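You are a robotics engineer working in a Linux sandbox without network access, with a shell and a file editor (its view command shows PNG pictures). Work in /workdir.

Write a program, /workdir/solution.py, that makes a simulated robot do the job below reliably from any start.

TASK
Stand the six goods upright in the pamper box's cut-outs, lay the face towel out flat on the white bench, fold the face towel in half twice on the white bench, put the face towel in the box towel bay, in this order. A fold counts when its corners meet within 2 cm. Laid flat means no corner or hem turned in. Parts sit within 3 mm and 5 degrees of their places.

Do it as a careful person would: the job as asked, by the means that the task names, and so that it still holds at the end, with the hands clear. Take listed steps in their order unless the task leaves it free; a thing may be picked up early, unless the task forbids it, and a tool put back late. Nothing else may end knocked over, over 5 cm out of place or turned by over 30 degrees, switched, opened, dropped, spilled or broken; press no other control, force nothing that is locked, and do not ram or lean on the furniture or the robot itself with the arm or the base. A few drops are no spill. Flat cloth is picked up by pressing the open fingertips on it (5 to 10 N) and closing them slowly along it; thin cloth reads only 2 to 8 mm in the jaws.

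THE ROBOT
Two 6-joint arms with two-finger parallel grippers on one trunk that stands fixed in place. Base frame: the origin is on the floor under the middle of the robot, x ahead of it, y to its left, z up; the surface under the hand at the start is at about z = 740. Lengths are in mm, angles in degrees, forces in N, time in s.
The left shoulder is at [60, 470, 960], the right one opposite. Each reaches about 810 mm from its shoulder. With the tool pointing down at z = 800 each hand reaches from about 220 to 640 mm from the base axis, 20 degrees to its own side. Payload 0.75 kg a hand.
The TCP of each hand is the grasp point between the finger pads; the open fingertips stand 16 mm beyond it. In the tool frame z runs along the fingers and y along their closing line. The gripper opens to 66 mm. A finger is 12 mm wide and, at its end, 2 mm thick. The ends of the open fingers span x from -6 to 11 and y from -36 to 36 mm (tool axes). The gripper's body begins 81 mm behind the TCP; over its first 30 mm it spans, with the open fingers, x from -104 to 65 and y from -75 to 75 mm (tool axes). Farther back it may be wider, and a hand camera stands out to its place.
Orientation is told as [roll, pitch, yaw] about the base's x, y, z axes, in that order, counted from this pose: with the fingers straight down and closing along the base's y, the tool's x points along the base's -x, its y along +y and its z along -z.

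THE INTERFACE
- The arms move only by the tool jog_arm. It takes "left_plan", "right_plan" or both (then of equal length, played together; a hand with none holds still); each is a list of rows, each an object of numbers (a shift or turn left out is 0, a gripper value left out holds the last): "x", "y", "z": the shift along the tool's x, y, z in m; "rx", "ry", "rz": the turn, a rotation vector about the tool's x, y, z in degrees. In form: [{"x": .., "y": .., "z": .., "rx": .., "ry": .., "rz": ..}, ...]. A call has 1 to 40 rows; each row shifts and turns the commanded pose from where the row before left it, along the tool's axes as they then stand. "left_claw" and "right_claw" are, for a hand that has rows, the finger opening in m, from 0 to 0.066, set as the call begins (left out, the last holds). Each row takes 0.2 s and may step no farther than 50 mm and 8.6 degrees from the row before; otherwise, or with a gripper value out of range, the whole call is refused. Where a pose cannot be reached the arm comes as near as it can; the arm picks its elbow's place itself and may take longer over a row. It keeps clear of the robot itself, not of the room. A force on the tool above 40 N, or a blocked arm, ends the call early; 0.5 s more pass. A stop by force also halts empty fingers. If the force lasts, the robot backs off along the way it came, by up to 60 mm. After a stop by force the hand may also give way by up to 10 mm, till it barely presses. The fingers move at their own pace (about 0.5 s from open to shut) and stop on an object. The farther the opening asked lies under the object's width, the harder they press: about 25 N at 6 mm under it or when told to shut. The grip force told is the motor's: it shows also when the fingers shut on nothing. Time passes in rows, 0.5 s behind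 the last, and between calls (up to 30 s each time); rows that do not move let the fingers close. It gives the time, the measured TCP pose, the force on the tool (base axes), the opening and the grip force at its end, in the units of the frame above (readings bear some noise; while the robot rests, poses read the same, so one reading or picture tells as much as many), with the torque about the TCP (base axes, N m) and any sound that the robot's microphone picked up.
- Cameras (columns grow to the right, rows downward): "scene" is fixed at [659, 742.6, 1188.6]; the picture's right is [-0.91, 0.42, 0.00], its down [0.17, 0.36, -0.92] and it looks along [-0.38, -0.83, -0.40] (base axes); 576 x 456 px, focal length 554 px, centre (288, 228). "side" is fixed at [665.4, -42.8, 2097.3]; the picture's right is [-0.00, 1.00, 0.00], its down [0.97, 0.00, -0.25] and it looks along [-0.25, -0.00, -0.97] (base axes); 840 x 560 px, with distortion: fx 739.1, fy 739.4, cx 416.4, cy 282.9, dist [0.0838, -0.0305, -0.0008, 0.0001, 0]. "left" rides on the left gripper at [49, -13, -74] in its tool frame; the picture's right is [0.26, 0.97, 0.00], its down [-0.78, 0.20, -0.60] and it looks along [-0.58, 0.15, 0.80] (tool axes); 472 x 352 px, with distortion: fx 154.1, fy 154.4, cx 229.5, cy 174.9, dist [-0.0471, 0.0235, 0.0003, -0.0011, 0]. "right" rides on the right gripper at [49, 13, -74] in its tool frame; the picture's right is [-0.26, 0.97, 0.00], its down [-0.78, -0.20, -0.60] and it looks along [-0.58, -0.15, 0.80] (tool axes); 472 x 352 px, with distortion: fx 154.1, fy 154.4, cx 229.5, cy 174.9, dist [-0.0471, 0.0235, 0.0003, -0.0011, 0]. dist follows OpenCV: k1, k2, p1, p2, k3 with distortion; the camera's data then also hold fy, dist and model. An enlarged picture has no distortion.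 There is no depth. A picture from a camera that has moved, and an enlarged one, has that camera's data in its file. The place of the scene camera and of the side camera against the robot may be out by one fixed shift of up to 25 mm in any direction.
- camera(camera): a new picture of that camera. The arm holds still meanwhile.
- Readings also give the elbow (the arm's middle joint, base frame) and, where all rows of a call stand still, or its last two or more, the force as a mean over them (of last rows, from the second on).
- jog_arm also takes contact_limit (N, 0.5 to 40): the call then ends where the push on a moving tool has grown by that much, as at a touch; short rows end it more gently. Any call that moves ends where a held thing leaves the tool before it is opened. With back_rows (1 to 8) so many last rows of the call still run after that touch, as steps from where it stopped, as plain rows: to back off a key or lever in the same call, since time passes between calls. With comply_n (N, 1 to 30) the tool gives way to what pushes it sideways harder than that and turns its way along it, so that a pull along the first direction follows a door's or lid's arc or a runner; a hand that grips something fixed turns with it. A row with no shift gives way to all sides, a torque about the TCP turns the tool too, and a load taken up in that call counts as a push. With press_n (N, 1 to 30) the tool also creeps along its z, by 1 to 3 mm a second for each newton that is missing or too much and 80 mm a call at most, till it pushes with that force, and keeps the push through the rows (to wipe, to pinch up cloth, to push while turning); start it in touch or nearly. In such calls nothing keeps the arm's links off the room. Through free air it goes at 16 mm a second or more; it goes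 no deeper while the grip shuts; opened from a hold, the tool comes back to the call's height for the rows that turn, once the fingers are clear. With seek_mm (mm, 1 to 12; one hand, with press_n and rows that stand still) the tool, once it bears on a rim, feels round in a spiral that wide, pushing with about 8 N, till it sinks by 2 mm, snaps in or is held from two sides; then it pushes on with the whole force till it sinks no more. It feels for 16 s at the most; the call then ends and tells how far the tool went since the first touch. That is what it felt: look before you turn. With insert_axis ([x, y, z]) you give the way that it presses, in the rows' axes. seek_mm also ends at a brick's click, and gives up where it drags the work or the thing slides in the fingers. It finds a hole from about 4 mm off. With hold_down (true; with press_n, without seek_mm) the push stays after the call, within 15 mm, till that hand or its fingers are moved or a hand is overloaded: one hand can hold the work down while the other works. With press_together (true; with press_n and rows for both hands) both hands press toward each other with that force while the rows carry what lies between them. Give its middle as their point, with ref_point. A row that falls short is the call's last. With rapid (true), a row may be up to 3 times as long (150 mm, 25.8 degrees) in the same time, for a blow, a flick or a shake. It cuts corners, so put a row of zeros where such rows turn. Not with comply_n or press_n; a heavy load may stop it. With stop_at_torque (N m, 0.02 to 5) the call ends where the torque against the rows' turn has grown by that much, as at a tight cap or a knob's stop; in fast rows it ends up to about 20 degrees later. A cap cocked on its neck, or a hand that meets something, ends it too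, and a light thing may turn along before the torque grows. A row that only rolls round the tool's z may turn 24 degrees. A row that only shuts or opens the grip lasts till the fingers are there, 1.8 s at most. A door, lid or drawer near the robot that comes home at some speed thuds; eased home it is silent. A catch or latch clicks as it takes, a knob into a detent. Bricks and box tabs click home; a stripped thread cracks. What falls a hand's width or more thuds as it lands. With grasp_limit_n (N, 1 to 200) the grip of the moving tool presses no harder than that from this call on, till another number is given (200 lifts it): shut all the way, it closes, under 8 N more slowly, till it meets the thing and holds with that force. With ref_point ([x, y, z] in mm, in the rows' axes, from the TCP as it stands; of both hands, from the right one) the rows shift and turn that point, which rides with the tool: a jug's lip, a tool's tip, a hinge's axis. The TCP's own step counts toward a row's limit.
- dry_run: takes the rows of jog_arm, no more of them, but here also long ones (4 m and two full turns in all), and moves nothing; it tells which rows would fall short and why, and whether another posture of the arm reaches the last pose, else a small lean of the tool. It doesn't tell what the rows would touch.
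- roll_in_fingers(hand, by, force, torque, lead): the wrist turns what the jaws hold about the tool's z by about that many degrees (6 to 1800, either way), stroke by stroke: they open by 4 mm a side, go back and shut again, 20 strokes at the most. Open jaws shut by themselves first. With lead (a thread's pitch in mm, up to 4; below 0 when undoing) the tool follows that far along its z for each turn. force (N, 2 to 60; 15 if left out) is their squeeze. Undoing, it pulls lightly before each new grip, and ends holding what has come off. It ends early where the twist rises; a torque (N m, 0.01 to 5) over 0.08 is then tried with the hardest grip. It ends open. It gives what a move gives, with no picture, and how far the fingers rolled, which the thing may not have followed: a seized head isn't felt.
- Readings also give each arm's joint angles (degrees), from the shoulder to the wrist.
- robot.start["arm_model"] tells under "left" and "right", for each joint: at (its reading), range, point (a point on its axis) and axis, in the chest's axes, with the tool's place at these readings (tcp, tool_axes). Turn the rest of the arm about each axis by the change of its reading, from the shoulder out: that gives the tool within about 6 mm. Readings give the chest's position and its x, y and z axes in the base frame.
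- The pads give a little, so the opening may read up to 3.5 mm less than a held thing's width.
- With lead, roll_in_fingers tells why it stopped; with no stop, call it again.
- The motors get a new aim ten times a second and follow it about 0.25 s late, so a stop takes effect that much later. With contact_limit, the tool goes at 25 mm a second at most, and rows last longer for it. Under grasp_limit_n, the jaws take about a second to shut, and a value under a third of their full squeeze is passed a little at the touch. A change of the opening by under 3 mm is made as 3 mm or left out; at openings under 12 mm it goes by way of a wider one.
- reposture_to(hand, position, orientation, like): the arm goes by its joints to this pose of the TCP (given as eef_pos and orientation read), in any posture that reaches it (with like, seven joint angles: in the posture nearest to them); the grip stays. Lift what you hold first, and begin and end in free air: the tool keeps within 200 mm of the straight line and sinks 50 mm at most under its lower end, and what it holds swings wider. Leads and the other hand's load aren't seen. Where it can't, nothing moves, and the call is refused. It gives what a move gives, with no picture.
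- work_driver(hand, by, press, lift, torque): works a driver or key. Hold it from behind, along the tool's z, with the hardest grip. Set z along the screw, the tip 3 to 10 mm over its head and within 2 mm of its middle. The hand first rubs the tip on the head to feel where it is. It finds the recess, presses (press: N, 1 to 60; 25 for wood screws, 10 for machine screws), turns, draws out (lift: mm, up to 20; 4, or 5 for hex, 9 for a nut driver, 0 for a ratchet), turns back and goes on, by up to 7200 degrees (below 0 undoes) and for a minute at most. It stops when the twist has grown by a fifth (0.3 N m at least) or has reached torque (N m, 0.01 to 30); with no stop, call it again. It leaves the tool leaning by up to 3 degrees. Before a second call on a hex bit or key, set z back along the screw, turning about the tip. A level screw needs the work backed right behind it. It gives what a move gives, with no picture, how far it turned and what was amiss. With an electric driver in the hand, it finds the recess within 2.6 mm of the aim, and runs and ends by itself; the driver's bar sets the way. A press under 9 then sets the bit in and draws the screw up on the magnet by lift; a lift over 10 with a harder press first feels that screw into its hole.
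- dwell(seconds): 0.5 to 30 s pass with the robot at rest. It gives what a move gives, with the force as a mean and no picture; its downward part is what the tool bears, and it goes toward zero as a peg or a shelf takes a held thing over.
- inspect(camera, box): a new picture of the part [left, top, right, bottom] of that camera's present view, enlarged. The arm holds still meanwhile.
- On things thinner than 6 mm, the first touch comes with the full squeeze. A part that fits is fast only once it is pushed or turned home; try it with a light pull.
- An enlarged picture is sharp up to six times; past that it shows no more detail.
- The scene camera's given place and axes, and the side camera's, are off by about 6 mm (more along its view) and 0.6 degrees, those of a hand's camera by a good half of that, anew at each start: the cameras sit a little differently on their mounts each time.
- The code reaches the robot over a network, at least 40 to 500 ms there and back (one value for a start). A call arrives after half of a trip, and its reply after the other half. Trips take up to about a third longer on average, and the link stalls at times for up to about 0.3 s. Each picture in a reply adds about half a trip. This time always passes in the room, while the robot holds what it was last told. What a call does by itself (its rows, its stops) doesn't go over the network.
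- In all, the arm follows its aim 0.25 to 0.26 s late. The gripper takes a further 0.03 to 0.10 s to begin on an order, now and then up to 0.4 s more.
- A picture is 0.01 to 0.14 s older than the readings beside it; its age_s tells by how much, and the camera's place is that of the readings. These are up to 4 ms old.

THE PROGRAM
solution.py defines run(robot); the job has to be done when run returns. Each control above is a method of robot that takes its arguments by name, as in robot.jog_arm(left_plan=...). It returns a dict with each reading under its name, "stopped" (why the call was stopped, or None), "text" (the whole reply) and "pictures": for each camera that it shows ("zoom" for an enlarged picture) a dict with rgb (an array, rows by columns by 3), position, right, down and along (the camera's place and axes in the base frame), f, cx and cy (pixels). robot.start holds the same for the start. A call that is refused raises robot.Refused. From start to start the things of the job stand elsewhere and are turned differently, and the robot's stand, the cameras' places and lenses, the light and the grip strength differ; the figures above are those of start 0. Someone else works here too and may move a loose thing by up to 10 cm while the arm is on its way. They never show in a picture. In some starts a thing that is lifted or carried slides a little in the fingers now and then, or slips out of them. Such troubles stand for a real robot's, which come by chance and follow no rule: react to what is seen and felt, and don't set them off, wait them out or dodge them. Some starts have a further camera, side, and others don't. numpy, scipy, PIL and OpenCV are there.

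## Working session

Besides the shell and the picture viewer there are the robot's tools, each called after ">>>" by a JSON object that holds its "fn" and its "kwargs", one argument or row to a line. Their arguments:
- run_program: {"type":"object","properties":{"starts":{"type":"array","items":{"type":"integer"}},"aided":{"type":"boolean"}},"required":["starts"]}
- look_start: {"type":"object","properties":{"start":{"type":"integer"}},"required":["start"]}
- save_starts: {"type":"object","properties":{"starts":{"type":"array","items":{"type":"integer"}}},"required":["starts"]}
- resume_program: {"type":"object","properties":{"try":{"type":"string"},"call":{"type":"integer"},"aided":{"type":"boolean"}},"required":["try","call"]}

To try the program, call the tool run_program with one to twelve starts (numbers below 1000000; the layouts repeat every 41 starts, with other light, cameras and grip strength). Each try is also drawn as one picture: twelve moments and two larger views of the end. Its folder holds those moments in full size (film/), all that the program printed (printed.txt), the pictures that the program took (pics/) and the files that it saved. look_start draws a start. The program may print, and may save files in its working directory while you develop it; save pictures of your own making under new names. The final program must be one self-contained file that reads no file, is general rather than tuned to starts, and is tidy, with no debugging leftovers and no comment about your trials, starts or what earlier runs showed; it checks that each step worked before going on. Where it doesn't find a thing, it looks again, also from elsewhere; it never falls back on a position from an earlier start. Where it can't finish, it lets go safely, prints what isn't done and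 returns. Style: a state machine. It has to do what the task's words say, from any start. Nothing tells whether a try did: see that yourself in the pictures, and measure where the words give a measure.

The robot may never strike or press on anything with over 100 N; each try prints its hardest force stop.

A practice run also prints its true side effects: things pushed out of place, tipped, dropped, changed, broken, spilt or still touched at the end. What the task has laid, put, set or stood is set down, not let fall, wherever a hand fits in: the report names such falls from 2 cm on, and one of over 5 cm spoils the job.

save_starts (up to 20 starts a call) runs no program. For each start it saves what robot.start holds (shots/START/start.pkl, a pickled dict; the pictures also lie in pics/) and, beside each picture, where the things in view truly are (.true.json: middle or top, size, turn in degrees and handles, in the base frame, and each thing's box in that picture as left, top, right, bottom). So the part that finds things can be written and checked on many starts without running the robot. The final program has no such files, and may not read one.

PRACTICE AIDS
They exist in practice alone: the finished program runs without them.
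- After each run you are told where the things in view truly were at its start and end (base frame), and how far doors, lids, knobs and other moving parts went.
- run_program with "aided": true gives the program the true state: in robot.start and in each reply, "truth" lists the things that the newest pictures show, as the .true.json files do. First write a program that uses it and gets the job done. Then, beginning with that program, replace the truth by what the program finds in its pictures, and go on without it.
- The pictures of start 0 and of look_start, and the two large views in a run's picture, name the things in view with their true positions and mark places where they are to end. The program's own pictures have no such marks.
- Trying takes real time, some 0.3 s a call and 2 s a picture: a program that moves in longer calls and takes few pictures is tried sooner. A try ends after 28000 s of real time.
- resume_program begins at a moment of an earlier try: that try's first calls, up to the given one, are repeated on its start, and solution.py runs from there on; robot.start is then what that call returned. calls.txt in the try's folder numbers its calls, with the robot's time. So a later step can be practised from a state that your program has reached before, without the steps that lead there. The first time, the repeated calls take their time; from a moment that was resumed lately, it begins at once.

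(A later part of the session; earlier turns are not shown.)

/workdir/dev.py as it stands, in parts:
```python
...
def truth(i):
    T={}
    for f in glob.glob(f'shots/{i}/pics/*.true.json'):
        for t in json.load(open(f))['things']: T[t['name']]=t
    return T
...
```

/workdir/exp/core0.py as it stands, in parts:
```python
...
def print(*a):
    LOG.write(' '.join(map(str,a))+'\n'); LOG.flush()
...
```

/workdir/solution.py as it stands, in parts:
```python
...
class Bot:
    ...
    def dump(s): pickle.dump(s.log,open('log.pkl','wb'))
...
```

```bash
cd /workdir
cat > lay0.py <<'EOF'
from dev import *
H=np.array([(-66,68),(-2,68),(65,68),(1,130),(61,130),(-61,130)])
def sd(P,poses):
    d=P[None]-poses[:,None,:2];a=np.radians(poses[:,2])[:,None]
    u=np.abs(d[...,0]*np.cos(a)+d[...,1]*np.sin(a))-100;v=np.abs(-d[...,0]*np.sin(a)+d[...,1]*np.cos(a))-165
    return np.hypot(u.clip(0),v.clip(0))+np.minimum(np.maximum(u,v),0)
def holes(poses):
    a=np.radians(poses[:,2])[:,None]
    return np.hypot(poses[:,0,None]+H[:,0]*np.cos(a)-H[:,1]*np.sin(a)-60,poses[:,1,None]+H[:,0]*np.sin(a)+H[:,1]*np.cos(a)+470)
for i in range(41):
    T=truth(i);b=T['pamper box'];p0=np.array([*b['centre'][:2],b['yaw']])
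    G=[t for n,t in T.items() if n.split()[-1] in('balm','soap','tube','bottle','candle','tin')]
    P=np.array([g['centre'][:2] for g in G]);r=np.array([np.hypot(*g['size'][:2])/2 if g['name'].split()[-1] in('soap','bottle') else g['size'][0]/2 for g in G])
    tw=np.array(T['face towel']['corners'])[:,:2];tw=np.vstack([tw,(tw+np.roll(tw,1,0))/2])
    edge=T['white bench']['top'][0]-340
    out=f"{i:2d} edge {edge:.0f} now {holes(p0[None]).max():.0f} gap {(sd(P,p0[None])-r).min():.0f} tw {sd(tw,p0[None]).min():.0f}"
    if holes(p0[None]).max()<600: print(out);continue
    D=np.array(np.meshgrid(np.arange(-300,51,15),np.arange(-200,201,15),np.arange(-120,121,7.5))).reshape(3,-1).T
    for usetw in (1,0):
        ok=np.ones(len(D),bool)
        for s in np.linspace(.1,1,10):
            q=p0+D*s
            ok&=(sd(P,q)-r).min(1)>min(20,(sd(P,p0[None])-r).min()-2)
            if usetw: ok&=sd(tw,q).min(1)>min(10,sd(tw,p0[None]).min()-2)
            a=np.radians(q[:,2]);ok&=q[:,0]-np.abs(np.cos(a))*100-np.abs(np.sin(a))*165>edge-10
        q=(p0+D)[ok];c=holes(q).max(1).clip(560)+np.abs(D[ok,2])*.1;k=c.argmin()
        out+=f' | {holes(q[k][None]).max():.0f} {D[ok][k]}'
    print(out)
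EOF
python3 lay0.py
```

```text
 0 edge 200 now 720 gap 34 tw 119 | 619 [-120.   -50.    22.5] | 573 [-180.  130.  -75.]
 1 edge 150 now 625 gap 59 tw 131 | 531 [-120.  -35.    0.] | 531 [-120.  -35.    0.]
 2 edge 250 now 575 gap 79 tw 155
 3 edge 200 now 742 gap 52 tw 51 | 708 [-15.  -20.   -7.5] | 670 [ -15.  145. -120.]
 4 edge 200 now 684 gap 52 tw 109 | 541 [-90.  40. -75.] | 541 [-90.  40. -75.]
 5 edge 250 now 755 gap 31 tw 65 | 626 [  0.  -50.  -67.5] | 613 [ -30.   85. -120.]
 6 edge 150 now 715 gap 50 tw 92 | 610 [-135.  -20.    0.] | 541 [-180.  100.  -90.]
 7 edge 250 now 814 gap 87 tw 97 | 580 [-165.   25.  -90.] | 574 [-120.    25.  -112.5]
 8 edge 200 now 712 gap 44 tw 84 | 586 [-90.  -5. -45.] | 549 [-135.    70.   -82.5]
 9 edge 250 now 786 gap 48 tw 146 | 621 [-225.   -5.   75.] | 528 [-210.   55. -105.]
10 edge 150 now 670 gap 48 tw 119 | 539 [-165.   -50.     7.5] | 539 [-165.   -50.     7.5]
11 edge 200 now 719 gap 46 tw 45 | 649 [-90.  -50.   22.5] | 595 [-120.   115.   -82.5]
12 edge 200 now 682 gap 80 tw 83 | 556 [-195.   -5.    0.] | 556 [-195.   -5.    0.]
13 edge 200 now 733 gap 41 tw 31 | 591 [-75. -20.  60.] | 587 [-150.    25.    67.5]
14 edge 200 now 758 gap 43 tw 107 | 576 [-150.    85.   -97.5] | 560 [-105.   70. -120.]
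15 edge 200 now 584 gap 24 tw 81
16 edge 200 now 698 gap 50 tw 66 | 612 [-15.  40. -75.] | 562 [ -15.   70. -120.]
17 edge 200 now 602 gap 92 tw 93 | 528 [-45. -65.   0.] | 528 [-45. -65.   0.]
18 edge 200 now 768 gap 51 tw 99 | 612 [ -45.   55. -105.] | 612 [ -45.   55. -105.]
19 edge 200 now 617 gap 90 tw 145 | 554 [-30. -65.   0.] | 554 [-30. -65.   0.]
20 edge 200 now 746 gap 34 tw 132 | 638 [-135.   -20.     7.5] | 573 [-210.  145.  -90.]
21 edge 200 now 631 gap 64 tw 175 | 539 [-120.  -35.    0.] | 539 [-120.  -35.    0.]
22 edge 250 now 654 gap 76 tw 73 | 537 [-90. -80.   0.] | 537 [-90. -80.   0.]
23 edge 150 now 750 gap 52 tw 158 | 545 [-150.   10.  -90.] | 545 [-150.   10.  -90.]
24 edge 200 now 707 gap 85 tw 23 | 559 [-30. -50. -60.] | 559 [-30. -50. -60.]
25 edge 150 now 642 gap 36 tw 72 | 556 [ 15. -35.  45.] | 556 [ 15. -35.  45.]
26 edge 200 now 724 gap 97 tw 107 | 550 [-45.  -35.  -82.5] | 550 [-45.  -35.  -82.5]
27 edge 200 now 743 gap 37 tw 9 | 601 [-120.  -80.    0.] | 554 [-120.    -5.   -67.5]
28 edge 200 now 658 gap 76 tw 72 | 556 [   0.  -110.   -37.5] | 556 [   0.  -110.   -37.5]
29 edge 200 now 844 gap 93 tw 89 | 592 [-195.    25.   -97.5] | 584 [-150.   25. -120.]
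30 edge 200 now 713 gap 81 tw 48 | 598 [-60.  -80.  -22.5] | 557 [-60. -20. -75.]
31 edge 250 now 767 gap 81 tw 82 | 560 [ -60.   10. -105.] | 557 [-135.    70.   -97.5]
32 edge 200 now 721 gap 53 tw 3 | 672 [  0.  -5. -30.] | 632 [ -30.   130.  -112.5]
33 edge 200 now 443 gap 65 tw 143
34 edge 150 now 763 gap 68 tw 100 | 559 [-180.    25.   -67.5] | 559 [-180.    25.   -67.5]
35 edge 200 now 663 gap 97 tw 53 | 513 [-135.  -80.    0.] | 513 [-135.  -80.    0.]
36 edge 150 now 557 gap 41 tw 176
37 edge 250 now 698 gap 66 tw 73 | 554 [   0.   25. -105.] | 555 [-75.   25.  -67.5]
38 edge 200 now 583 gap 47 tw 146
39 edge 200 now 622 gap 28 tw 120 | 548 [-180.   40.    0.] | 548 [-180.   40.    0.]
40 edge 300 now 775 gap 37 tw 181 | 590 [-120.   130.   -97.5] | 574 [-150.  160. -105.]
```

```bash
cd /workdir
cat > src/10_arm.py <<'EOF'
# ------------------------------------------------------------------ geometry

UP = np.array([0.0, 0.0, 1.0])


class Trouble(Exception):
    """A step that did not work; the state machine decides how to go on."""


def unit(v):
    return np.asarray(v, float) / (np.linalg.norm(v, axis=-1, keepdims=True) + 1e-12)


def wrap(angle, period=360.0):
    return (angle + period / 2) % period - period / 2


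def heading(v):
    return float(np.degrees(np.arctan2(v[1], v[0])))


def toward(angle):
    return np.array([np.cos(np.radians(angle)), np.sin(np.radians(angle)), 0.0])


def at_height(p, z):
    return np.array([p[0], p[1], z], float)


def turn(vector):
    return Rotation.from_rotvec(vector, degrees=True).as_matrix()


def turn_vector(matrix):
    return Rotation.from_matrix(matrix).as_rotvec(degrees=True)


def pose(place=(0, 0, 0), axes=None):
    T = np.eye(4)
    T[:3, 3] = place
    if axes is not None:
        T[:3, :3] = axes
    return T


def about(axis, angle):
    """The pose that is turned about axis 0, 1 or 2."""
    c, s = np.cos(np.radians(angle)), np.sin(np.radians(angle))
    i, j = (axis + 1) % 3, (axis + 2) % 3
    T = np.eye(4)
    T[i, i], T[i, j], T[j, i], T[j, j] = c, -s, s, c
    return T


def inverse(T):
    return pose(-T[:3, :3].T @ T[:3, 3], T[:3, :3].T)


def apply(T, points):
    return np.asarray(points, float) @ T[:3, :3].T + T[:3, 3]


def shifted(T, shift):
    return pose(T[:3, 3] + shift, T[:3, :3])


def upright(place, yaw):
    return pose(place) @ about(2, yaw)


def yaw_of(T):
    return heading(T[:2, 0])


def lean_of(T):
    return float(np.degrees(np.arccos(np.clip(T[2, 2], -1, 1))))


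def blend(A, B, share):
    part = turn(turn_vector(B[:3, :3] @ A[:3, :3].T) * share)
    return pose(A[:3, 3] + share * (B[:3, 3] - A[:3, 3]), part @ A[:3, :3])


def tool(place, facing, tilt=0.0):
    """A tool pose whose camera looks along `facing`; with tilt the fingers point that way too."""
    return pose(place) @ about(2, facing) @ about(1, 180 - tilt)


# ------------------------------------------------------------------ arms


class Arm:
    """Kinematics and state of one arm.

    The joints are: azimuth, lean of the upper arm, bend of the elbow, roll of the forearm, pitch
    and roll of the wrist. They truly stand `offsets` away from where the motors read them.
    """

    def __init__(self, name, start):
        model = start["arm_model"][name]
        points = np.array(model["point"]) + start["chest position"]
        self.name = name
        self.side = 1 if name == "left" else -1
        self.shoulder = points[1]
        self.upper = np.linalg.norm(points[3] - points[1])
        self.fore = np.linalg.norm(points[5] - points[3])
        self.hand = np.linalg.norm(np.array(model["tcp"]) - model["point"][5])
        self.offsets = np.zeros(6)
        self.mount = np.zeros(6)
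        self.read(start)
        self.aim = self.reading
        used = [0, 1, 3, 4, 5, 6]
        zero = np.array(model["at"])[used] - self.joints(self.reading)
        zero[[0, 3, 5]] = 0
        self.limits = np.array(model["range"])[used] - zero[:, None]

    def read(self, reply):
        angles = Rotation.from_euler("xyz", reply[self.name + "_orientation"], degrees=True)
        self.reading = pose(reply[self.name + "_eef_pos"], angles.as_matrix()) @ about(1, 180)
        self.force = np.array(reply[self.name + "_contact_force"])
        self.opening = reply[self.name + "_gripper_width"]
        self.angles = reply[self.name + "_joint angles"]

    def forward(self, q):
        elbow = upright(self.shoulder, q[0]) @ about(1, q[1]) @ pose(UP * self.upper)
        wrist = elbow @ about(1, q[2]) @ pose(UP * self.fore)
        return wrist @ about(2, q[3]) @ about(1, q[4]) @ about(2, q[5]) @ pose(UP * self.hand)

    def wrist(self, T):
        return T[:3, 3] - self.hand * T[:3, 2] - self.shoulder

    def joints(self, T):
        w = self.wrist(T)
        a, b, d = self.upper, self.fore, np.linalg.norm(w)
        bend = np.arccos(np.clip((d * d - a * a - b * b) / (2 * a * b), -1, 1))
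        lean = np.arctan2(np.hypot(w[0], w[1]), w[2]) - np.arctan2(b * np.sin(bend), a + b * np.cos(bend))
        R = (about(2, heading(w)) @ about(1, np.degrees(lean + bend)))[:3, :3].T @ T[:3, :3]
        rest = np.arctan2(R[1, 2], R[0, 2]), np.arccos(np.clip(R[2, 2], -1, 1)), np.arctan2(R[2, 1], -R[2, 0])
        return np.array([heading(w), *np.degrees([lean, bend, *rest])])

    def ease(self, T):
        """Degrees by which the pose stays off joint limits, a straight elbow and a straight wrist."""
        q = self.joints(T) - self.offsets
        room = np.minimum(q - self.limits[:, 0], self.limits[:, 1] - q).min()
        beyond = max(0.0, np.linalg.norm(self.wrist(T)) - self.upper - self.fore)
        return min(room - 3, (q[2] - 18) / 2, q[4] - 15, 100 - abs(q[3])) - beyond

    def bearing(self, place):
        return heading(np.asarray(place)[:2] - self.shoulder[:2])

    def distance(self, place):
        return float(np.linalg.norm(np.asarray(place)[:2] - self.shoulder[:2]))

    def truly(self, reading):
        return self.forward(self.joints(reading) + self.offsets)

    def as_read(self, T):
        return self.forward(self.joints(T) - self.offsets)

    @property
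    def now(self):
        return self.truly(self.reading)

    @property
    def goal(self):
        return self.truly(self.aim)


def stepped(start, waypoints, step, swing):
    """Poses along straight lines through the waypoints, at most `step` mm and `swing` degrees apart."""
    poses = []
    for end in waypoints:
        far = np.linalg.norm(end[:3, 3] - start[:3, 3]) / step
        wide = np.linalg.norm(turn_vector(end[:3, :3] @ start[:3, :3].T)) / swing
        count = max(1, int(np.ceil(max(far, wide))))
        poses += [blend(start, end, (k + 1) / count) for k in range(count)]
        start = end
    return poses


def row(before, after):
    change = inverse(before) @ after
    values = [*(change[:3, 3] / 1000), *turn_vector(change[:3, :3])]
    return dict(zip(("x", "y", "z", "rx", "ry", "rz"), map(float, values)))
EOF
cat > src/00_head.py <<'EOF'
import cv2
import numpy as np
from scipy.spatial.transform import Rotation

EOF
cat > exp/e5.py <<'EOF'
import pickle
def run(robot):
    A={h:Arm(h,robot.start) for h in('left','right')}; log=[]
    def send(ps,claw=None):
        n=max(len(v) for v in ps.values())
        rows={}
        for h,v in ps.items():
            v=v+[v[-1]]*(n-len(v)); rows[h]=[row(a,b) for a,b in zip([A[h].aim]+v,v)]; A[h].aim=v[-1]
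        for k in range(0,n,40):
            kw={h+'_plan':r[k:k+40] for h,r in rows.items()}
            if claw is not None: kw.update({h+'_claw':claw/1000 for h in rows})
            r=robot.jog_arm(**kw)
            for a in A.values(): a.read(r)
            if r['stopped']: print(r['stopped'])
    def go(claw=None,**t):
        ps={}
        for h,T in t.items():
            a=A[h]; q0,q1=a.joints(a.aim),a.joints(T)
            ps[h]=stepped(a.aim,[pose(blend(a.aim,T,s)[:3,3],a.forward(q0+s*(q1-q0))[:3,:3]) for s in (.25,.5,.75,1)],40,8)
        send(ps,claw)
    def pic(h,tag,box=None):
        r=robot.camera(camera=h) if box is None else robot.inspect(camera=h,box=[int(x) for x in box])
        p=list(r['pictures'].values())[0]
        log.append(dict(hand=h,tag=tag,box=box,pic=p,reading=A[h].reading,opening=A[h].opening))
        return p
    T={t['name'].split()[-1]:t for t in robot.start['truth']}
    for t in robot.inspect(camera='side',box=[0,0,840,560])['truth']: T[t['name'].split()[-1]]=t
    L,R=A['left'],A['right']
    go(left=tool([330,330,1050],-20),right=tool([330,-330,1050],20))
    for w in (66,40,15,66):
        send({h:[a.aim]*4 for h,a in A.items()},w)
        for h in A: pic(h,'fingers',[150,90,320,217])
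    for x,y,f,t in ((250,-330,0,0),(380,-330,0,10),(520,-330,0,20),(350,-250,50,15)):
        go(left=tool([x,-y,1020],-f,t),right=tool([x,y,1020],f,t))
        for h in A: pic(h,'survey')
        pic('right','surveyz',[0,0,240,179]); pic('right','surveyz',[232,0,472,179])
    go(left=tool([300,470,1000],0))
    c=np.array(T['box']['centre'])
    for d,z,df,t in ((520,930,0,0),(450,900,50,10),(470,900,-50,10),(580,900,0,35),(350,980,0,0)):
        az=R.bearing(c); go(right=tool(at_height(R.shoulder+toward(az)*min(d,R.distance(c)+30),z),az+df,t)); pic('right','calib')
    for n in ('balm','soap','tube','tin','bottle','candle'):
        if n not in T: continue
        c=np.array(T[n]['centre']); az=R.bearing(c); tilt=float(np.clip((R.distance(c)-540)/4,0,38))
        G=tool(at_height(c,T[n]['foot_top_z'][1]),az,tilt)
        G=G@pose([0,0,-40]); G[2,3]=max(G[2,3],865)
        go(right=shifted(G,[0,0,20])); go(right=G)
        p=pic('right',n); d=c-p['position']; u=p['cx']+154*(d@p['right'])/(d@p['along']); v=p['cy']+154*(d@p['down'])/(d@p['along'])
        v=max(v,60)
        pic('right',n+'z',[u-80,v-60,u+80,v+60])
    sw=[]
    go(right=tool([430,-100,930],45)); go(right=tool([430,-100,880],45))
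    q=R.joints(R.aim)
    for j,st in ((0,.08),(4,.12),(3,.12),(2,.2),(1,.3)):
        for s in [1]*6+[-1]*10+[1]*8:
            q[j]+=s*st; send({'right':[R.forward(q)]}); sw.append((j,q.copy(),R.joints(R.reading),R.angles))
    pickle.dump((log,T,sw),open('data.pkl','wb'))
EOF
cat src/00_head.py src/10_arm.py exp/e5.py > solution.py; python3 -c "
from solution import *
from dev import start
np.set_printoptions(suppress=True,precision=2)
s=start(0)
for h in ('left','right'):
    a=Arm(h,s);q=a.joints(a.reading);print(q,a.angles,abs(a.forward(q)-a.reading).max(),a.upper,a.fore,a.hand);print(a.limits.T)
print(tool([0,0,0],0,30))
"
```

```text
[-51.56  26.2   71.89  -0.16  82.67 -51.44] [51.5, 15.0, 0.0, 83.1, 0.2, 82.7, 51.3] 5.684341886080802e-14 305.8512710452583 300.0296651999599 199.82021919715734
[[-175.    -92.78   -9.19 -175.   -105.05 -175.  ]
 [ 175.     81.22  166.81  175.    125.95  175.  ]]
[40.37 17.17 73.11  0.08 90.43 40.26] [40.3, 6.1, 0.0, 84.2, 0.1, 90.5, 40.2] 8.760353553682876e-17 305.8168242592288 300.0202326510664 199.7177508385271
[[-175.    -92.89   -9.09 -175.   -105.1  -175.  ]
 [ 175.     81.11  166.91  175.    125.9   175.  ]]
[[-0.87  0.    0.5   0.  ]
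 [ 0.    1.    0.    0.  ]
 [-0.5   0.   -0.87  0.  ]
 [ 0.    0.    0.    1.  ]]
```

```bash
cd /workdir && ls -la . src exp runs && cat src/00_head.py src/10_arm.py
```

```text
.:
total 80
drwxr-xr-x  9 agent agent 4096 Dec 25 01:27 .
drwxr-xr-x 22 root  root  4096 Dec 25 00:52 ..
drwxr-xr-x  2 agent agent 4096 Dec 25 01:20 dbg
-rw-r--r--  1 agent agent 1439 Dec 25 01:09 dev.py
drwxr-xr-x  2 agent agent 4096 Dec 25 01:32 exp
-rw-r--r--  1 agent agent 4598 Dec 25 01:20 fit0.py
-rw-r--r--  1 agent agent 1773 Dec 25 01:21 kin0.py
-rw-r--r--  1 agent agent 1202 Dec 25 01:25 kin1.py
-rw-r--r--  1 agent agent 1825 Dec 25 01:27 lay0.py
-rw-r--r--  1 agent agent  945 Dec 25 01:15 mont.py
drwxr-xr-x  2 agent agent 4096 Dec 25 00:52 pics
drwxr-xr-x 10 agent agent 4096 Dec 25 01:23 runs
drwxr-xr-x 72 agent agent 4096 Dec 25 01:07 shots
-rw-r--r--  1 agent agent 9243 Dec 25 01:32 solution.py
drwxr-xr-x  2 agent agent 4096 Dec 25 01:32 src
drwxr-xr-x  3 agent agent 4096 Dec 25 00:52 start0

exp:
total 36
drwxr-xr-x 2 agent agent 4096 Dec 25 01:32 .
drwxr-xr-x 9 agent agent 4096 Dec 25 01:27 ..
-rw-r--r-- 1 agent agent 4365 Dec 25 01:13 core0.py
-rw-r--r-- 1 agent agent 1161 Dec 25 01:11 e1.py
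-rw-r--r-- 1 agent agent  970 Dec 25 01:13 e2.py
-rw-r--r-- 1 agent agent 1248 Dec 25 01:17 e3.py
-rw-r--r-- 1 agent agent  854 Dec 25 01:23 e4.py
-rw-r--r-- 1 agent agent 3051 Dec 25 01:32 e5.py

runs:
total 40
drwxr-xr-x 10 agent agent 4096 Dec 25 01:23 .
drwxr-xr-x  9 agent agent 4096 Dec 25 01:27 ..
drwxr-xr-x  4 agent agent 4096 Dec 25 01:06 004_start0
drwxr-xr-x  4 agent agent 4096 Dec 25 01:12 006_start1
drwxr-xr-x  4 agent agent 4096 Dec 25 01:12 006_start36
drwxr-xr-x  4 agent agent 4096 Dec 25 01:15 007_start3
drwxr-xr-x  4 agent agent 4096 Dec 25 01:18 008_start26
drwxr-xr-x  4 agent agent 4096 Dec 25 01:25 009_start1
drwxr-xr-x  4 agent agent 4096 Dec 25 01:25 009_start2
drwxr-xr-x  4 agent agent 4096 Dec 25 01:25 009_start7

src:
total 20
drwxr-xr-x 2 agent agent 4096 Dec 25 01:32 .
drwxr-xr-x 9 agent agent 4096 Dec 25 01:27 ..
-rw-r--r-- 1 agent agent   76 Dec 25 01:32 00_head.py
-rw-r--r-- 1 agent agent 6116 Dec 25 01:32 10_arm.py
import cv2
import numpy as np
from scipy.spatial.transform import Rotation

# ------------------------------------------------------------------ geometry

UP = np.array([0.0, 0.0, 1.0])


class Trouble(Exception):
    """A step that did not work; the state machine decides how to go on."""


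def unit(v):
    return np.asarray(v, float) / (np.linalg.norm(v, axis=-1, keepdims=True) + 1e-12)


def wrap(angle, period=360.0):
    return (angle + period / 2) % period - period / 2


def heading(v):
    return float(np.degrees(np.arctan2(v[1], v[0])))


def toward(angle):
    return np.array([np.cos(np.radians(angle)), np.sin(np.radians(angle)), 0.0])


def at_height(p, z):
    return np.array([p[0], p[1], z], float)


def turn(vector):
    return Rotation.from_rotvec(vector, degrees=True).as_matrix()


def turn_vector(matrix):
    return Rotation.from_matrix(matrix).as_rotvec(degrees=True)


def pose(place=(0, 0, 0), axes=None):
    T = np.eye(4)
    T[:3, 3] = place
    if axes is not None:
        T[:3, :3] = axes
    return T


def about(axis, angle):
    """The pose that is turned about axis 0, 1 or 2."""
    c, s = np.cos(np.radians(angle)), np.sin(np.radians(angle))
    i, j = (axis + 1) % 3, (axis + 2) % 3
    T = np.eye(4)
    T[i, i], T[i, j], T[j, i], T[j, j] = c, -s, s, c
    return T


def inverse(T):
    return pose(-T[:3, :3].T @ T[:3, 3], T[:3, :3].T)


def apply(T, points):
    return np.asarray(points, float) @ T[:3, :3].T + T[:3, 3]


def shifted(T, shift):
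    return pose(T[:3, 3] + shift, T[:3, :3])


def upright(place, yaw):
    return pose(place) @ about(2, yaw)


def yaw_of(T):
    return heading(T[:2, 0])


def lean_of(T):
    return float(np.degrees(np.arccos(np.clip(T[2, 2], -1, 1))))


def blend(A, B, share):
    part = turn(turn_vector(B[:3, :3] @ A[:3, :3].T) * share)
    return pose(A[:3, 3] + share * (B[:3, 3] - A[:3, 3]), part @ A[:3, :3])


def tool(place, facing, tilt=0.0):
    """A tool pose whose camera looks along `facing`; with tilt the fingers point that way too."""
    return pose(place) @ about(2, facing) @ about(1, 180 - tilt)


# ------------------------------------------------------------------ arms


class Arm:
    """Kinematics and state of one arm.

    The joints are: azimuth, lean of the upper arm, bend of the elbow, roll of the forearm, pitch
    and roll of the wrist. They truly stand `offsets` away from where the motors read them.
    """

    def __init__(self, name, start):
        model = start["arm_model"][name]
        points = np.array(model["point"]) + start["chest position"]
        self.name = name
        self.side = 1 if name == "left" else -1
        self.shoulder = points[1]
        self.upper = np.linalg.norm(points[3] - points[1])
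        self.fore = np.linalg.norm(points[5] - points[3])
        self.hand = np.linalg.norm(np.array(model["tcp"]) - model["point"][5])
        self.offsets = np.zeros(6)
        self.mount = np.zeros(6)
        self.read(start)
        self.aim = self.reading
        used = [0, 1, 3, 4, 5, 6]
        zero = np.array(model["at"])[used] - self.joints(self.reading)
        zero[[0, 3, 5]] = 0
        self.limits = np.array(model["range"])[used] - zero[:, None]

    def read(self, reply):
        angles = Rotation.from_euler("xyz", reply[self.name + "_orientation"], degrees=True)
        self.reading = pose(reply[self.name + "_eef_pos"], angles.as_matrix()) @ about(1, 180)
        self.force = np.array(reply[self.name + "_contact_force"])
        self.opening = reply[self.name + "_gripper_width"]
        self.angles = reply[self.name + "_joint angles"]

    def forward(self, q):
        elbow = upright(self.shoulder, q[0]) @ about(1, q[1]) @ pose(UP * self.upper)
        wrist = elbow @ about(1, q[2]) @ pose(UP * self.fore)
        return wrist @ about(2, q[3]) @ about(1, q[4]) @ about(2, q[5]) @ pose(UP * self.hand)

    def wrist(self, T):
        return T[:3, 3] - self.hand * T[:3, 2] - self.shoulder

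    def joints(self, T):
        w = self.wrist(T)
        a, b, d = self.upper, self.fore, np.linalg.norm(w)
        bend = np.arccos(np.clip((d * d - a * a - b * b) / (2 * a * b), -1, 1))
        lean = np.arctan2(np.hypot(w[0], w[1]), w[2]) - np.arctan2(b * np.sin(bend), a + b * np.cos(bend))
        R = (about(2, heading(w)) @ about(1, np.degrees(lean + bend)))[:3, :3].T @ T[:3, :3]
        rest = np.arctan2(R[1, 2], R[0, 2]), np.arccos(np.clip(R[2, 2], -1, 1)), np.arctan2(R[2, 1], -R[2, 0])
        return np.array([heading(w), *np.degrees([lean, bend, *rest])])

    def ease(self, T):
        """Degrees by which the pose stays off joint limits, a straight elbow and a straight wrist."""
        q = self.joints(T) - self.offsets
        room = np.minimum(q - self.limits[:, 0], self.limits[:, 1] - q).min()
        beyond = max(0.0, np.linalg.norm(self.wrist(T)) - self.upper - self.fore)
        return min(room - 3, (q[2] - 18) / 2, q[4] - 15, 100 - abs(q[3])) - beyond

    def bearing(self, place):
        return heading(np.asarray(place)[:2] - self.shoulder[:2])

    def distance(self, place):
        return float(np.linalg.norm(np.asarray(place)[:2] - self.shoulder[:2]))

    def truly(self, reading):
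        return self.forward(self.joints(reading) + self.offsets)

    def as_read(self, T):
        return self.forward(self.joints(T) - self.offsets)

    @property
    def now(self):
        return self.truly(self.reading)

    @property
    def goal(self):
        return self.truly(self.aim)


def stepped(start, waypoints, step, swing):
    """Poses along straight lines through the waypoints, at most `step` mm and `swing` degrees apart."""
    poses = []
    for end in waypoints:
        far = np.linalg.norm(end[:3, 3] - start[:3, 3]) / step
        wide = np.linalg.norm(turn_vector(end[:3, :3] @ start[:3, :3].T)) / swing
        count = max(1, int(np.ceil(max(far, wide))))
        poses += [blend(start, end, (k + 1) / count) for k in range(count)]
        start = end
    return poses


def row(before, after):
    change = inverse(before) @ after
    values = [*(change[:3, 3] / 1000), *turn_vector(change[:3, :3])]
    return dict(zip(("x", "y", "z", "rx", "ry", "rz"), map(float, values)))
```

```bash
cd /workdir && cat exp/e5.py && cat dev.py && cat fit0.py && cat mont.py
```

```text
import pickle
def run(robot):
    A={h:Arm(h,robot.start) for h in('left','right')}; log=[]
    def send(ps,claw=None):
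        n=max(len(v) for v in ps.values())
        rows={}
        for h,v in ps.items():
            v=v+[v[-1]]*(n-len(v)); rows[h]=[row(a,b) for a,b in zip([A[h].aim]+v,v)]; A[h].aim=v[-1]
        for k in range(0,n,40):
            kw={h+'_plan':r[k:k+40] for h,r in rows.items()}
            if claw is not None: kw.update({h+'_claw':claw/1000 for h in rows})
            r=robot.jog_arm(**kw)
            for a in A.values(): a.read(r)
            if r['stopped']: print(r['stopped'])
    def go(claw=None,**t):
        ps={}
        for h,T in t.items():
            a=A[h]; q0,q1=a.joints(a.aim),a.joints(T)
            ps[h]=stepped(a.aim,[pose(blend(a.aim,T,s)[:3,3],a.forward(q0+s*(q1-q0))[:3,:3]) for s in (.25,.5,.75,1)],40,8)
        send(ps,claw)
    def pic(h,tag,box=None):
        r=robot.camera(camera=h) if box is None else robot.inspect(camera=h,box=[int(x) for x in box])
        p=list(r['pictures'].values())[0]
        log.append(dict(hand=h,tag=tag,box=box,pic=p,reading=A[h].reading,opening=A[h].opening))
        return p
    T={t['name'].split()[-1]:t for t in robot.start['truth']}
    for t in robot.inspect(camera='side',box=[0,0,840,560])['truth']: T[t['name'].split()[-1]]=t
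    L,R=A['left'],A['right']
    go(left=tool([330,330,1050],-20),right=tool([330,-330,1050],20))
    for w in (66,40,15,66):
        send({h:[a.aim]*4 for h,a in A.items()},w)
        for h in A: pic(h,'fingers',[150,90,320,217])
    for x,y,f,t in ((250,-330,0,0),(380,-330,0,10),(520,-330,0,20),(350,-250,50,15)):
        go(left=tool([x,-y,1020],-f,t),right=tool([x,y,1020],f,t))
        for h in A: pic(h,'survey')
        pic('right','surveyz',[0,0,240,179]); pic('right','surveyz',[232,0,472,179])
    go(left=tool([300,470,1000],0))
    c=np.array(T['box']['centre'])
    for d,z,df,t in ((520,930,0,0),(450,900,50,10),(470,900,-50,10),(580,900,0,35),(350,980,0,0)):
        az=R.bearing(c); go(right=tool(at_height(R.shoulder+toward(az)*min(d,R.distance(c)+30),z),az+df,t)); pic('right','calib')
    for n in ('balm','soap','tube','tin','bottle','candle'):
        if n not in T: continue
        c=np.array(T[n]['centre']); az=R.bearing(c); tilt=float(np.clip((R.distance(c)-540)/4,0,38))
        G=tool(at_height(c,T[n]['foot_top_z'][1]),az,tilt)
        G=G@pose([0,0,-40]); G[2,3]=max(G[2,3],865)
        go(right=shifted(G,[0,0,20])); go(right=G)
        p=pic('right',n); d=c-p['position']; u=p['cx']+154*(d@p['right'])/(d@p['along']); v=p['cy']+154*(d@p['down'])/(d@p['along'])
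        v=max(v,60)
        pic('right',n+'z',[u-80,v-60,u+80,v+60])
    sw=[]
    go(right=tool([430,-100,930],45)); go(right=tool([430,-100,880],45))
    q=R.joints(R.aim)
    for j,st in ((0,.08),(4,.12),(3,.12),(2,.2),(1,.3)):
        for s in [1]*6+[-1]*10+[1]*8:
            q[j]+=s*st; send({'right':[R.forward(q)]}); sw.append((j,q.copy(),R.joints(R.reading),R.angles))
    pickle.dump((log,T,sw),open('data.pkl','wb'))
import numpy as np, cv2, json, pickle, glob
def load_pic(path):
    p=json.load(open(path.replace('.png','.json')))
    for k in ('position','right','down','along','dist'):
        if k in p: p[k]=np.array(p[k],float)
    p['rgb']=cv2.imread(path)[:,:,::-1].copy()
    return p
def start(i): return pickle.load(open(f'shots/{i}/start.pkl','rb'))
def truth(i):
    T={}
    for f in glob.glob(f'shots/{i}/pics/*.true.json'):
        for t in json.load(open(f))['things']: T[t['name']]=t
    return T
def proj(p,X):
    X=np.asarray(X,float); d=X-p['position']
    x,y,z=d@p['right'],d@p['down'],d@p['along']
    x=x/z;y=y/z
    if 'dist' in p:
        k1,k2,p1,p2,k3=p['dist']; r2=x*x+y*y; s=1+k1*r2+k2*r2*r2+k3*r2**3
        x,y=x*s+2*p1*x*y+p2*(r2+2*x*x), y*s+p1*(r2+2*y*y)+2*p2*x*y
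    return np.stack([p['f']*x+p['cx'],p.get('fy',p['f'])*y+p['cy']],-1)
def ortho(p,c,yaw,w,h,res,z):
    u,v=np.meshgrid((np.arange(int(w/res))+.5)*res-w/2,(np.arange(int(h/res))+.5)*res-h/2)
    a=np.radians(yaw); X=np.stack([c[0]+u*np.cos(a)+v*np.sin(a),c[1]+u*np.sin(a)-v*np.cos(a),np.full_like(u,z)],-1)
    q=proj(p,X).astype(np.float32)
    return cv2.remap(p['rgb'],q[...,0],q[...,1],cv2.INTER_CUBIC)
def save(n,im): cv2.imwrite('dbg/'+n+'.png',im[:,:,::-1] if im.ndim==3 else im)
def grid(ims,n):
    ims=list(ims)
    while len(ims)%n: ims.append(np.zeros_like(ims[0]))
    return np.vstack([np.hstack(ims[j:j+n]) for j in range(0,len(ims),n)])
from dev import *
from scipy.spatial.transform import Rotation as Rot
from scipy.optimize import least_squares
def poly(V,step=3,margin=1.5):
    P=[];N=[]
    for a,b in zip(V,np.roll(V,-1,0)):
        L=np.linalg.norm(b-a);t=(b-a)/L
        for s in np.linspace(margin,L-margin,max(2,int(L/step))): P.append(a+s*t);N.append([t[1],-t[0]])
    return np.array(P),np.array(N)
def circ(r,step=3):
    a=np.linspace(0,2*np.pi,int(2*np.pi*r/step),endpoint=False);N=np.c_[np.cos(a),np.sin(a)];return r*N,N
def rect(w,h): return np.array([[-w,-h],[w,-h],[w,h],[-w,h]])/2
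def hexa(f): a=np.radians(np.arange(6)*60);return f/np.sqrt(3)*np.c_[np.cos(a),np.sin(a)]
H=[((-67,68),circ(10.6)),((-3,68),poly(rect(60.4,26.4))),((64,68),circ(15.1)),((-62,130),circ(26.1)),((0,130),poly(rect(34.4,34.4))),((60,130),poly(hexa(46.4)))]
P=[];N=[];ID=[]
for k,(c,(p,n)) in enumerate(H): P.append(p+c);N.append(n);ID+= [k]*len(p)
p,n=poly(rect(192,130)); P.append(p+[0,96]);N.append(-n);ID+=[6+(0 if a[1]<-.5 else 1 if a[0]>.5 else 2 if a[1]>.5 else 3) for a in n]
p,n=poly(rect(200,330),5); P.append(p);N.append(n);ID+=[10]*len(p)
P=np.vstack(P);N=np.vstack(N);ID=np.array(ID)
def model(q):
    z=np.where(ID==10,39.5,q[0]);X=np.c_[P,z].copy()
    for k in range(6): X[ID==k,:2]+=q[1+3*k:3+3*k]+N[ID==k]*q[3+3*k]
    X[ID==6,1]+=q[19]
    return X
def cam(p,x):
    R=Rot.from_rotvec(x[3:],degrees=True).as_matrix();o=dict(p);o['position']=p['position']+x[:3]
    for k in('right','down','along'):o[k]=R@p[k]
    return o
def world(X,b):
    a=np.radians(b[2]);c,s=np.cos(a),np.sin(a);return X@np.array([[c,s,0],[-s,c,0],[0,0,1]])+[b[0],b[1],740]
def search(p,X,b,L):
    g=cv2.GaussianBlur(p['rgb'].astype(np.float32).mean(2),(0,0),0.6)/160
    W=world(X,b);q=proj(p,W);T=np.c_[-N[:,1],N[:,0],0*ID]
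    t=proj(p,world(X+T*.1,b))-q;t/=np.linalg.norm(t,axis=1)[:,None];n=np.c_[t[:,1],-t[:,0]]
    n*=np.sign(((proj(p,world(X+np.c_[N,0*ID]*.1,b))-q)*n).sum(1))[:,None]
    s=np.arange(-L,L+.01,.25);S=(q[:,None]+s[None,:,None]*n[:,None]).astype(np.float32)-0.5*OFF
    pr=cv2.remap(g,S[...,0],S[...,1],cv2.INTER_CUBIC,borderValue=np.nan)
    d=pr[:,4:]-pr[:,:-4];ok=np.isfinite(d).all(1);d=np.nan_to_num(d)
    pk=np.zeros_like(d,bool);pk[:,1:-1]=(d[:,1:-1]>=d[:,:-2])&(d[:,1:-1]>d[:,2:])
    k=np.argmax(pk*np.minimum(d,.15+0.1*d)*np.exp(-(s[2:-2]/L)**2),1).clip(1,d.shape[1]-2)
    i=np.arange(len(d));a0,a1,a2=d[i,k-1],d[i,k],d[i,k+1];sub=np.clip((a0-a2)/(2*(a0-2*a1+a2)-1e-9),-.5,.5)*.25
    ok&=(d[np.arange(len(d)),k]>0.03)&((W-p['position'])@p['along']>10)
    cp=world(np.zeros((1,3)),b)[0];a=np.radians(b[2]);C=Rot.from_euler('z',-a).apply(p['position']-cp)
    facing=((C[:2]-X[:,:2])*N).sum(1)
    ok&=~((ID==10)&(facing>0))
    ok&=~((ID>=6)&(ID<10)&(facing<0))
    return q+(s[2:-2][k]+sub)[:,None]*n,n,ok
import sys
OFF=float(sys.argv[1]) if len(sys.argv)>1 else 1
def fit(p,b,q,x=np.zeros(6),Ls=(24,16,10,6,4,3)):
    X=model(q)
    for L in Ls:
        e,n,ok=search(cam(p,x),X,b,L);W=world(X,b)[ok]
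        x=least_squares(lambda x:np.r_[((proj(cam(p,x),W)-e[ok])*n[ok]).sum(1),x[:3]/20,x[3:]/5],x,loss='cauchy',f_scale=L/8).x
    r=((proj(cam(p,x),W)-e[ok])*n[ok]).sum(1)
    return x,e,n,ok,r
if __name__=='__main__':
    q=np.zeros(20);q[0]=32
    D=[]
    for run,b in(('006_start1',(496,-34,88)),('006_start36',(452,-42,110))):
        for f in sorted(glob.glob(f'runs/{run}/pics/*_right.png'))[1:]:
            p=load_pic(f);best=None
            for x0 in [np.zeros(6)]+[np.r_[0,0,0,a,c,0] for a in(-4,4) for c in(-4,4)]:
                x,e,n,ok,r=fit(p,b,q,x0);sc=(abs(r)<.6).sum()
                if best is None or sc>best[0]:best=(sc,x,e,n,ok,r)
            D.append([p,b,*best[1:]])
    for it in range(3):
        def res(v):
            X=model(v[:20]);return np.concatenate([((proj(cam(d[0],v[20+6*i:26+6*i]),world(X,d[1])[d[5]])-d[3][d[5]])*d[4][d[5]]).sum(1) for i,d in enumerate(D)])
        v=least_squares(res,np.r_[q,np.concatenate([d[2] for d in D])],loss='cauchy',f_scale=.3,max_nfev=12).x;q=v[:20]
        for i,d in enumerate(D): d[2:]=fit(d[0],d[1],q,v[20+6*i:26+6*i],(4,3))
        print(np.round(q,2),np.mean([np.median(abs(d[6])) for d in D]))
    for d in D:
        p,x=d[0],d[2];c=cam(p,x)
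        # tcp from camera
        Mt=np.array([[-0.26,0.97,0],[-0.78,-0.2,-0.6],[-0.58,-0.15,0.8]]);o=Mt@-np.array([49,13,-74.])
        tc=lambda c:c['position']+o@np.array([c['right'],c['down'],c['along']])
        print(np.round(x,1),'tcp',np.round(tc(c)-tc(p),1),(abs(d[6])<.6).sum(),len(d[6]),np.round(np.median(abs(d[6])),2))
    pickle.dump((q,D),open('dbg/fit0.pkl','wb'))
import sys,glob,cv2,numpy as np,os
# mont.py run [first last] [cols] [w]
d=sorted(glob.glob(f'runs/{sys.argv[1]}*'))[0]
a,b=(int(sys.argv[2]),int(sys.argv[3])) if len(sys.argv)>3 else (1,9999)
n=int(sys.argv[4]) if len(sys.argv)>4 else 4
W=int(sys.argv[5]) if len(sys.argv)>5 else 400
pat=sys.argv[6] if len(sys.argv)>6 else ''
H=W*3//4
ims=[]
for f in sorted(glob.glob(d+'/pics/*.png'),key=lambda f:int(os.path.basename(f).split('_')[0])):
    k=int(os.path.basename(f).split('_')[0])
    if a<=k<=b and pat in os.path.basename(f):
        im=cv2.imread(f); s=min(W/im.shape[1],H/im.shape[0]); im=cv2.resize(im,None,fx=s,fy=s,interpolation=cv2.INTER_AREA)
        o=np.zeros((H,W,3),np.uint8); o[:im.shape[0],:im.shape[1]]=im[:H,:W]
        cv2.putText(o,str(k),(5,20),0,0.7,(0,0,255),2); ims.append(o)
while len(ims)%n: ims.append(np.zeros_like(ims[0]))
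cv2.imwrite('dbg/a.png',np.vstack([np.hstack(ims[j:j+n]) for j in range(0,len(ims),n)]))
```

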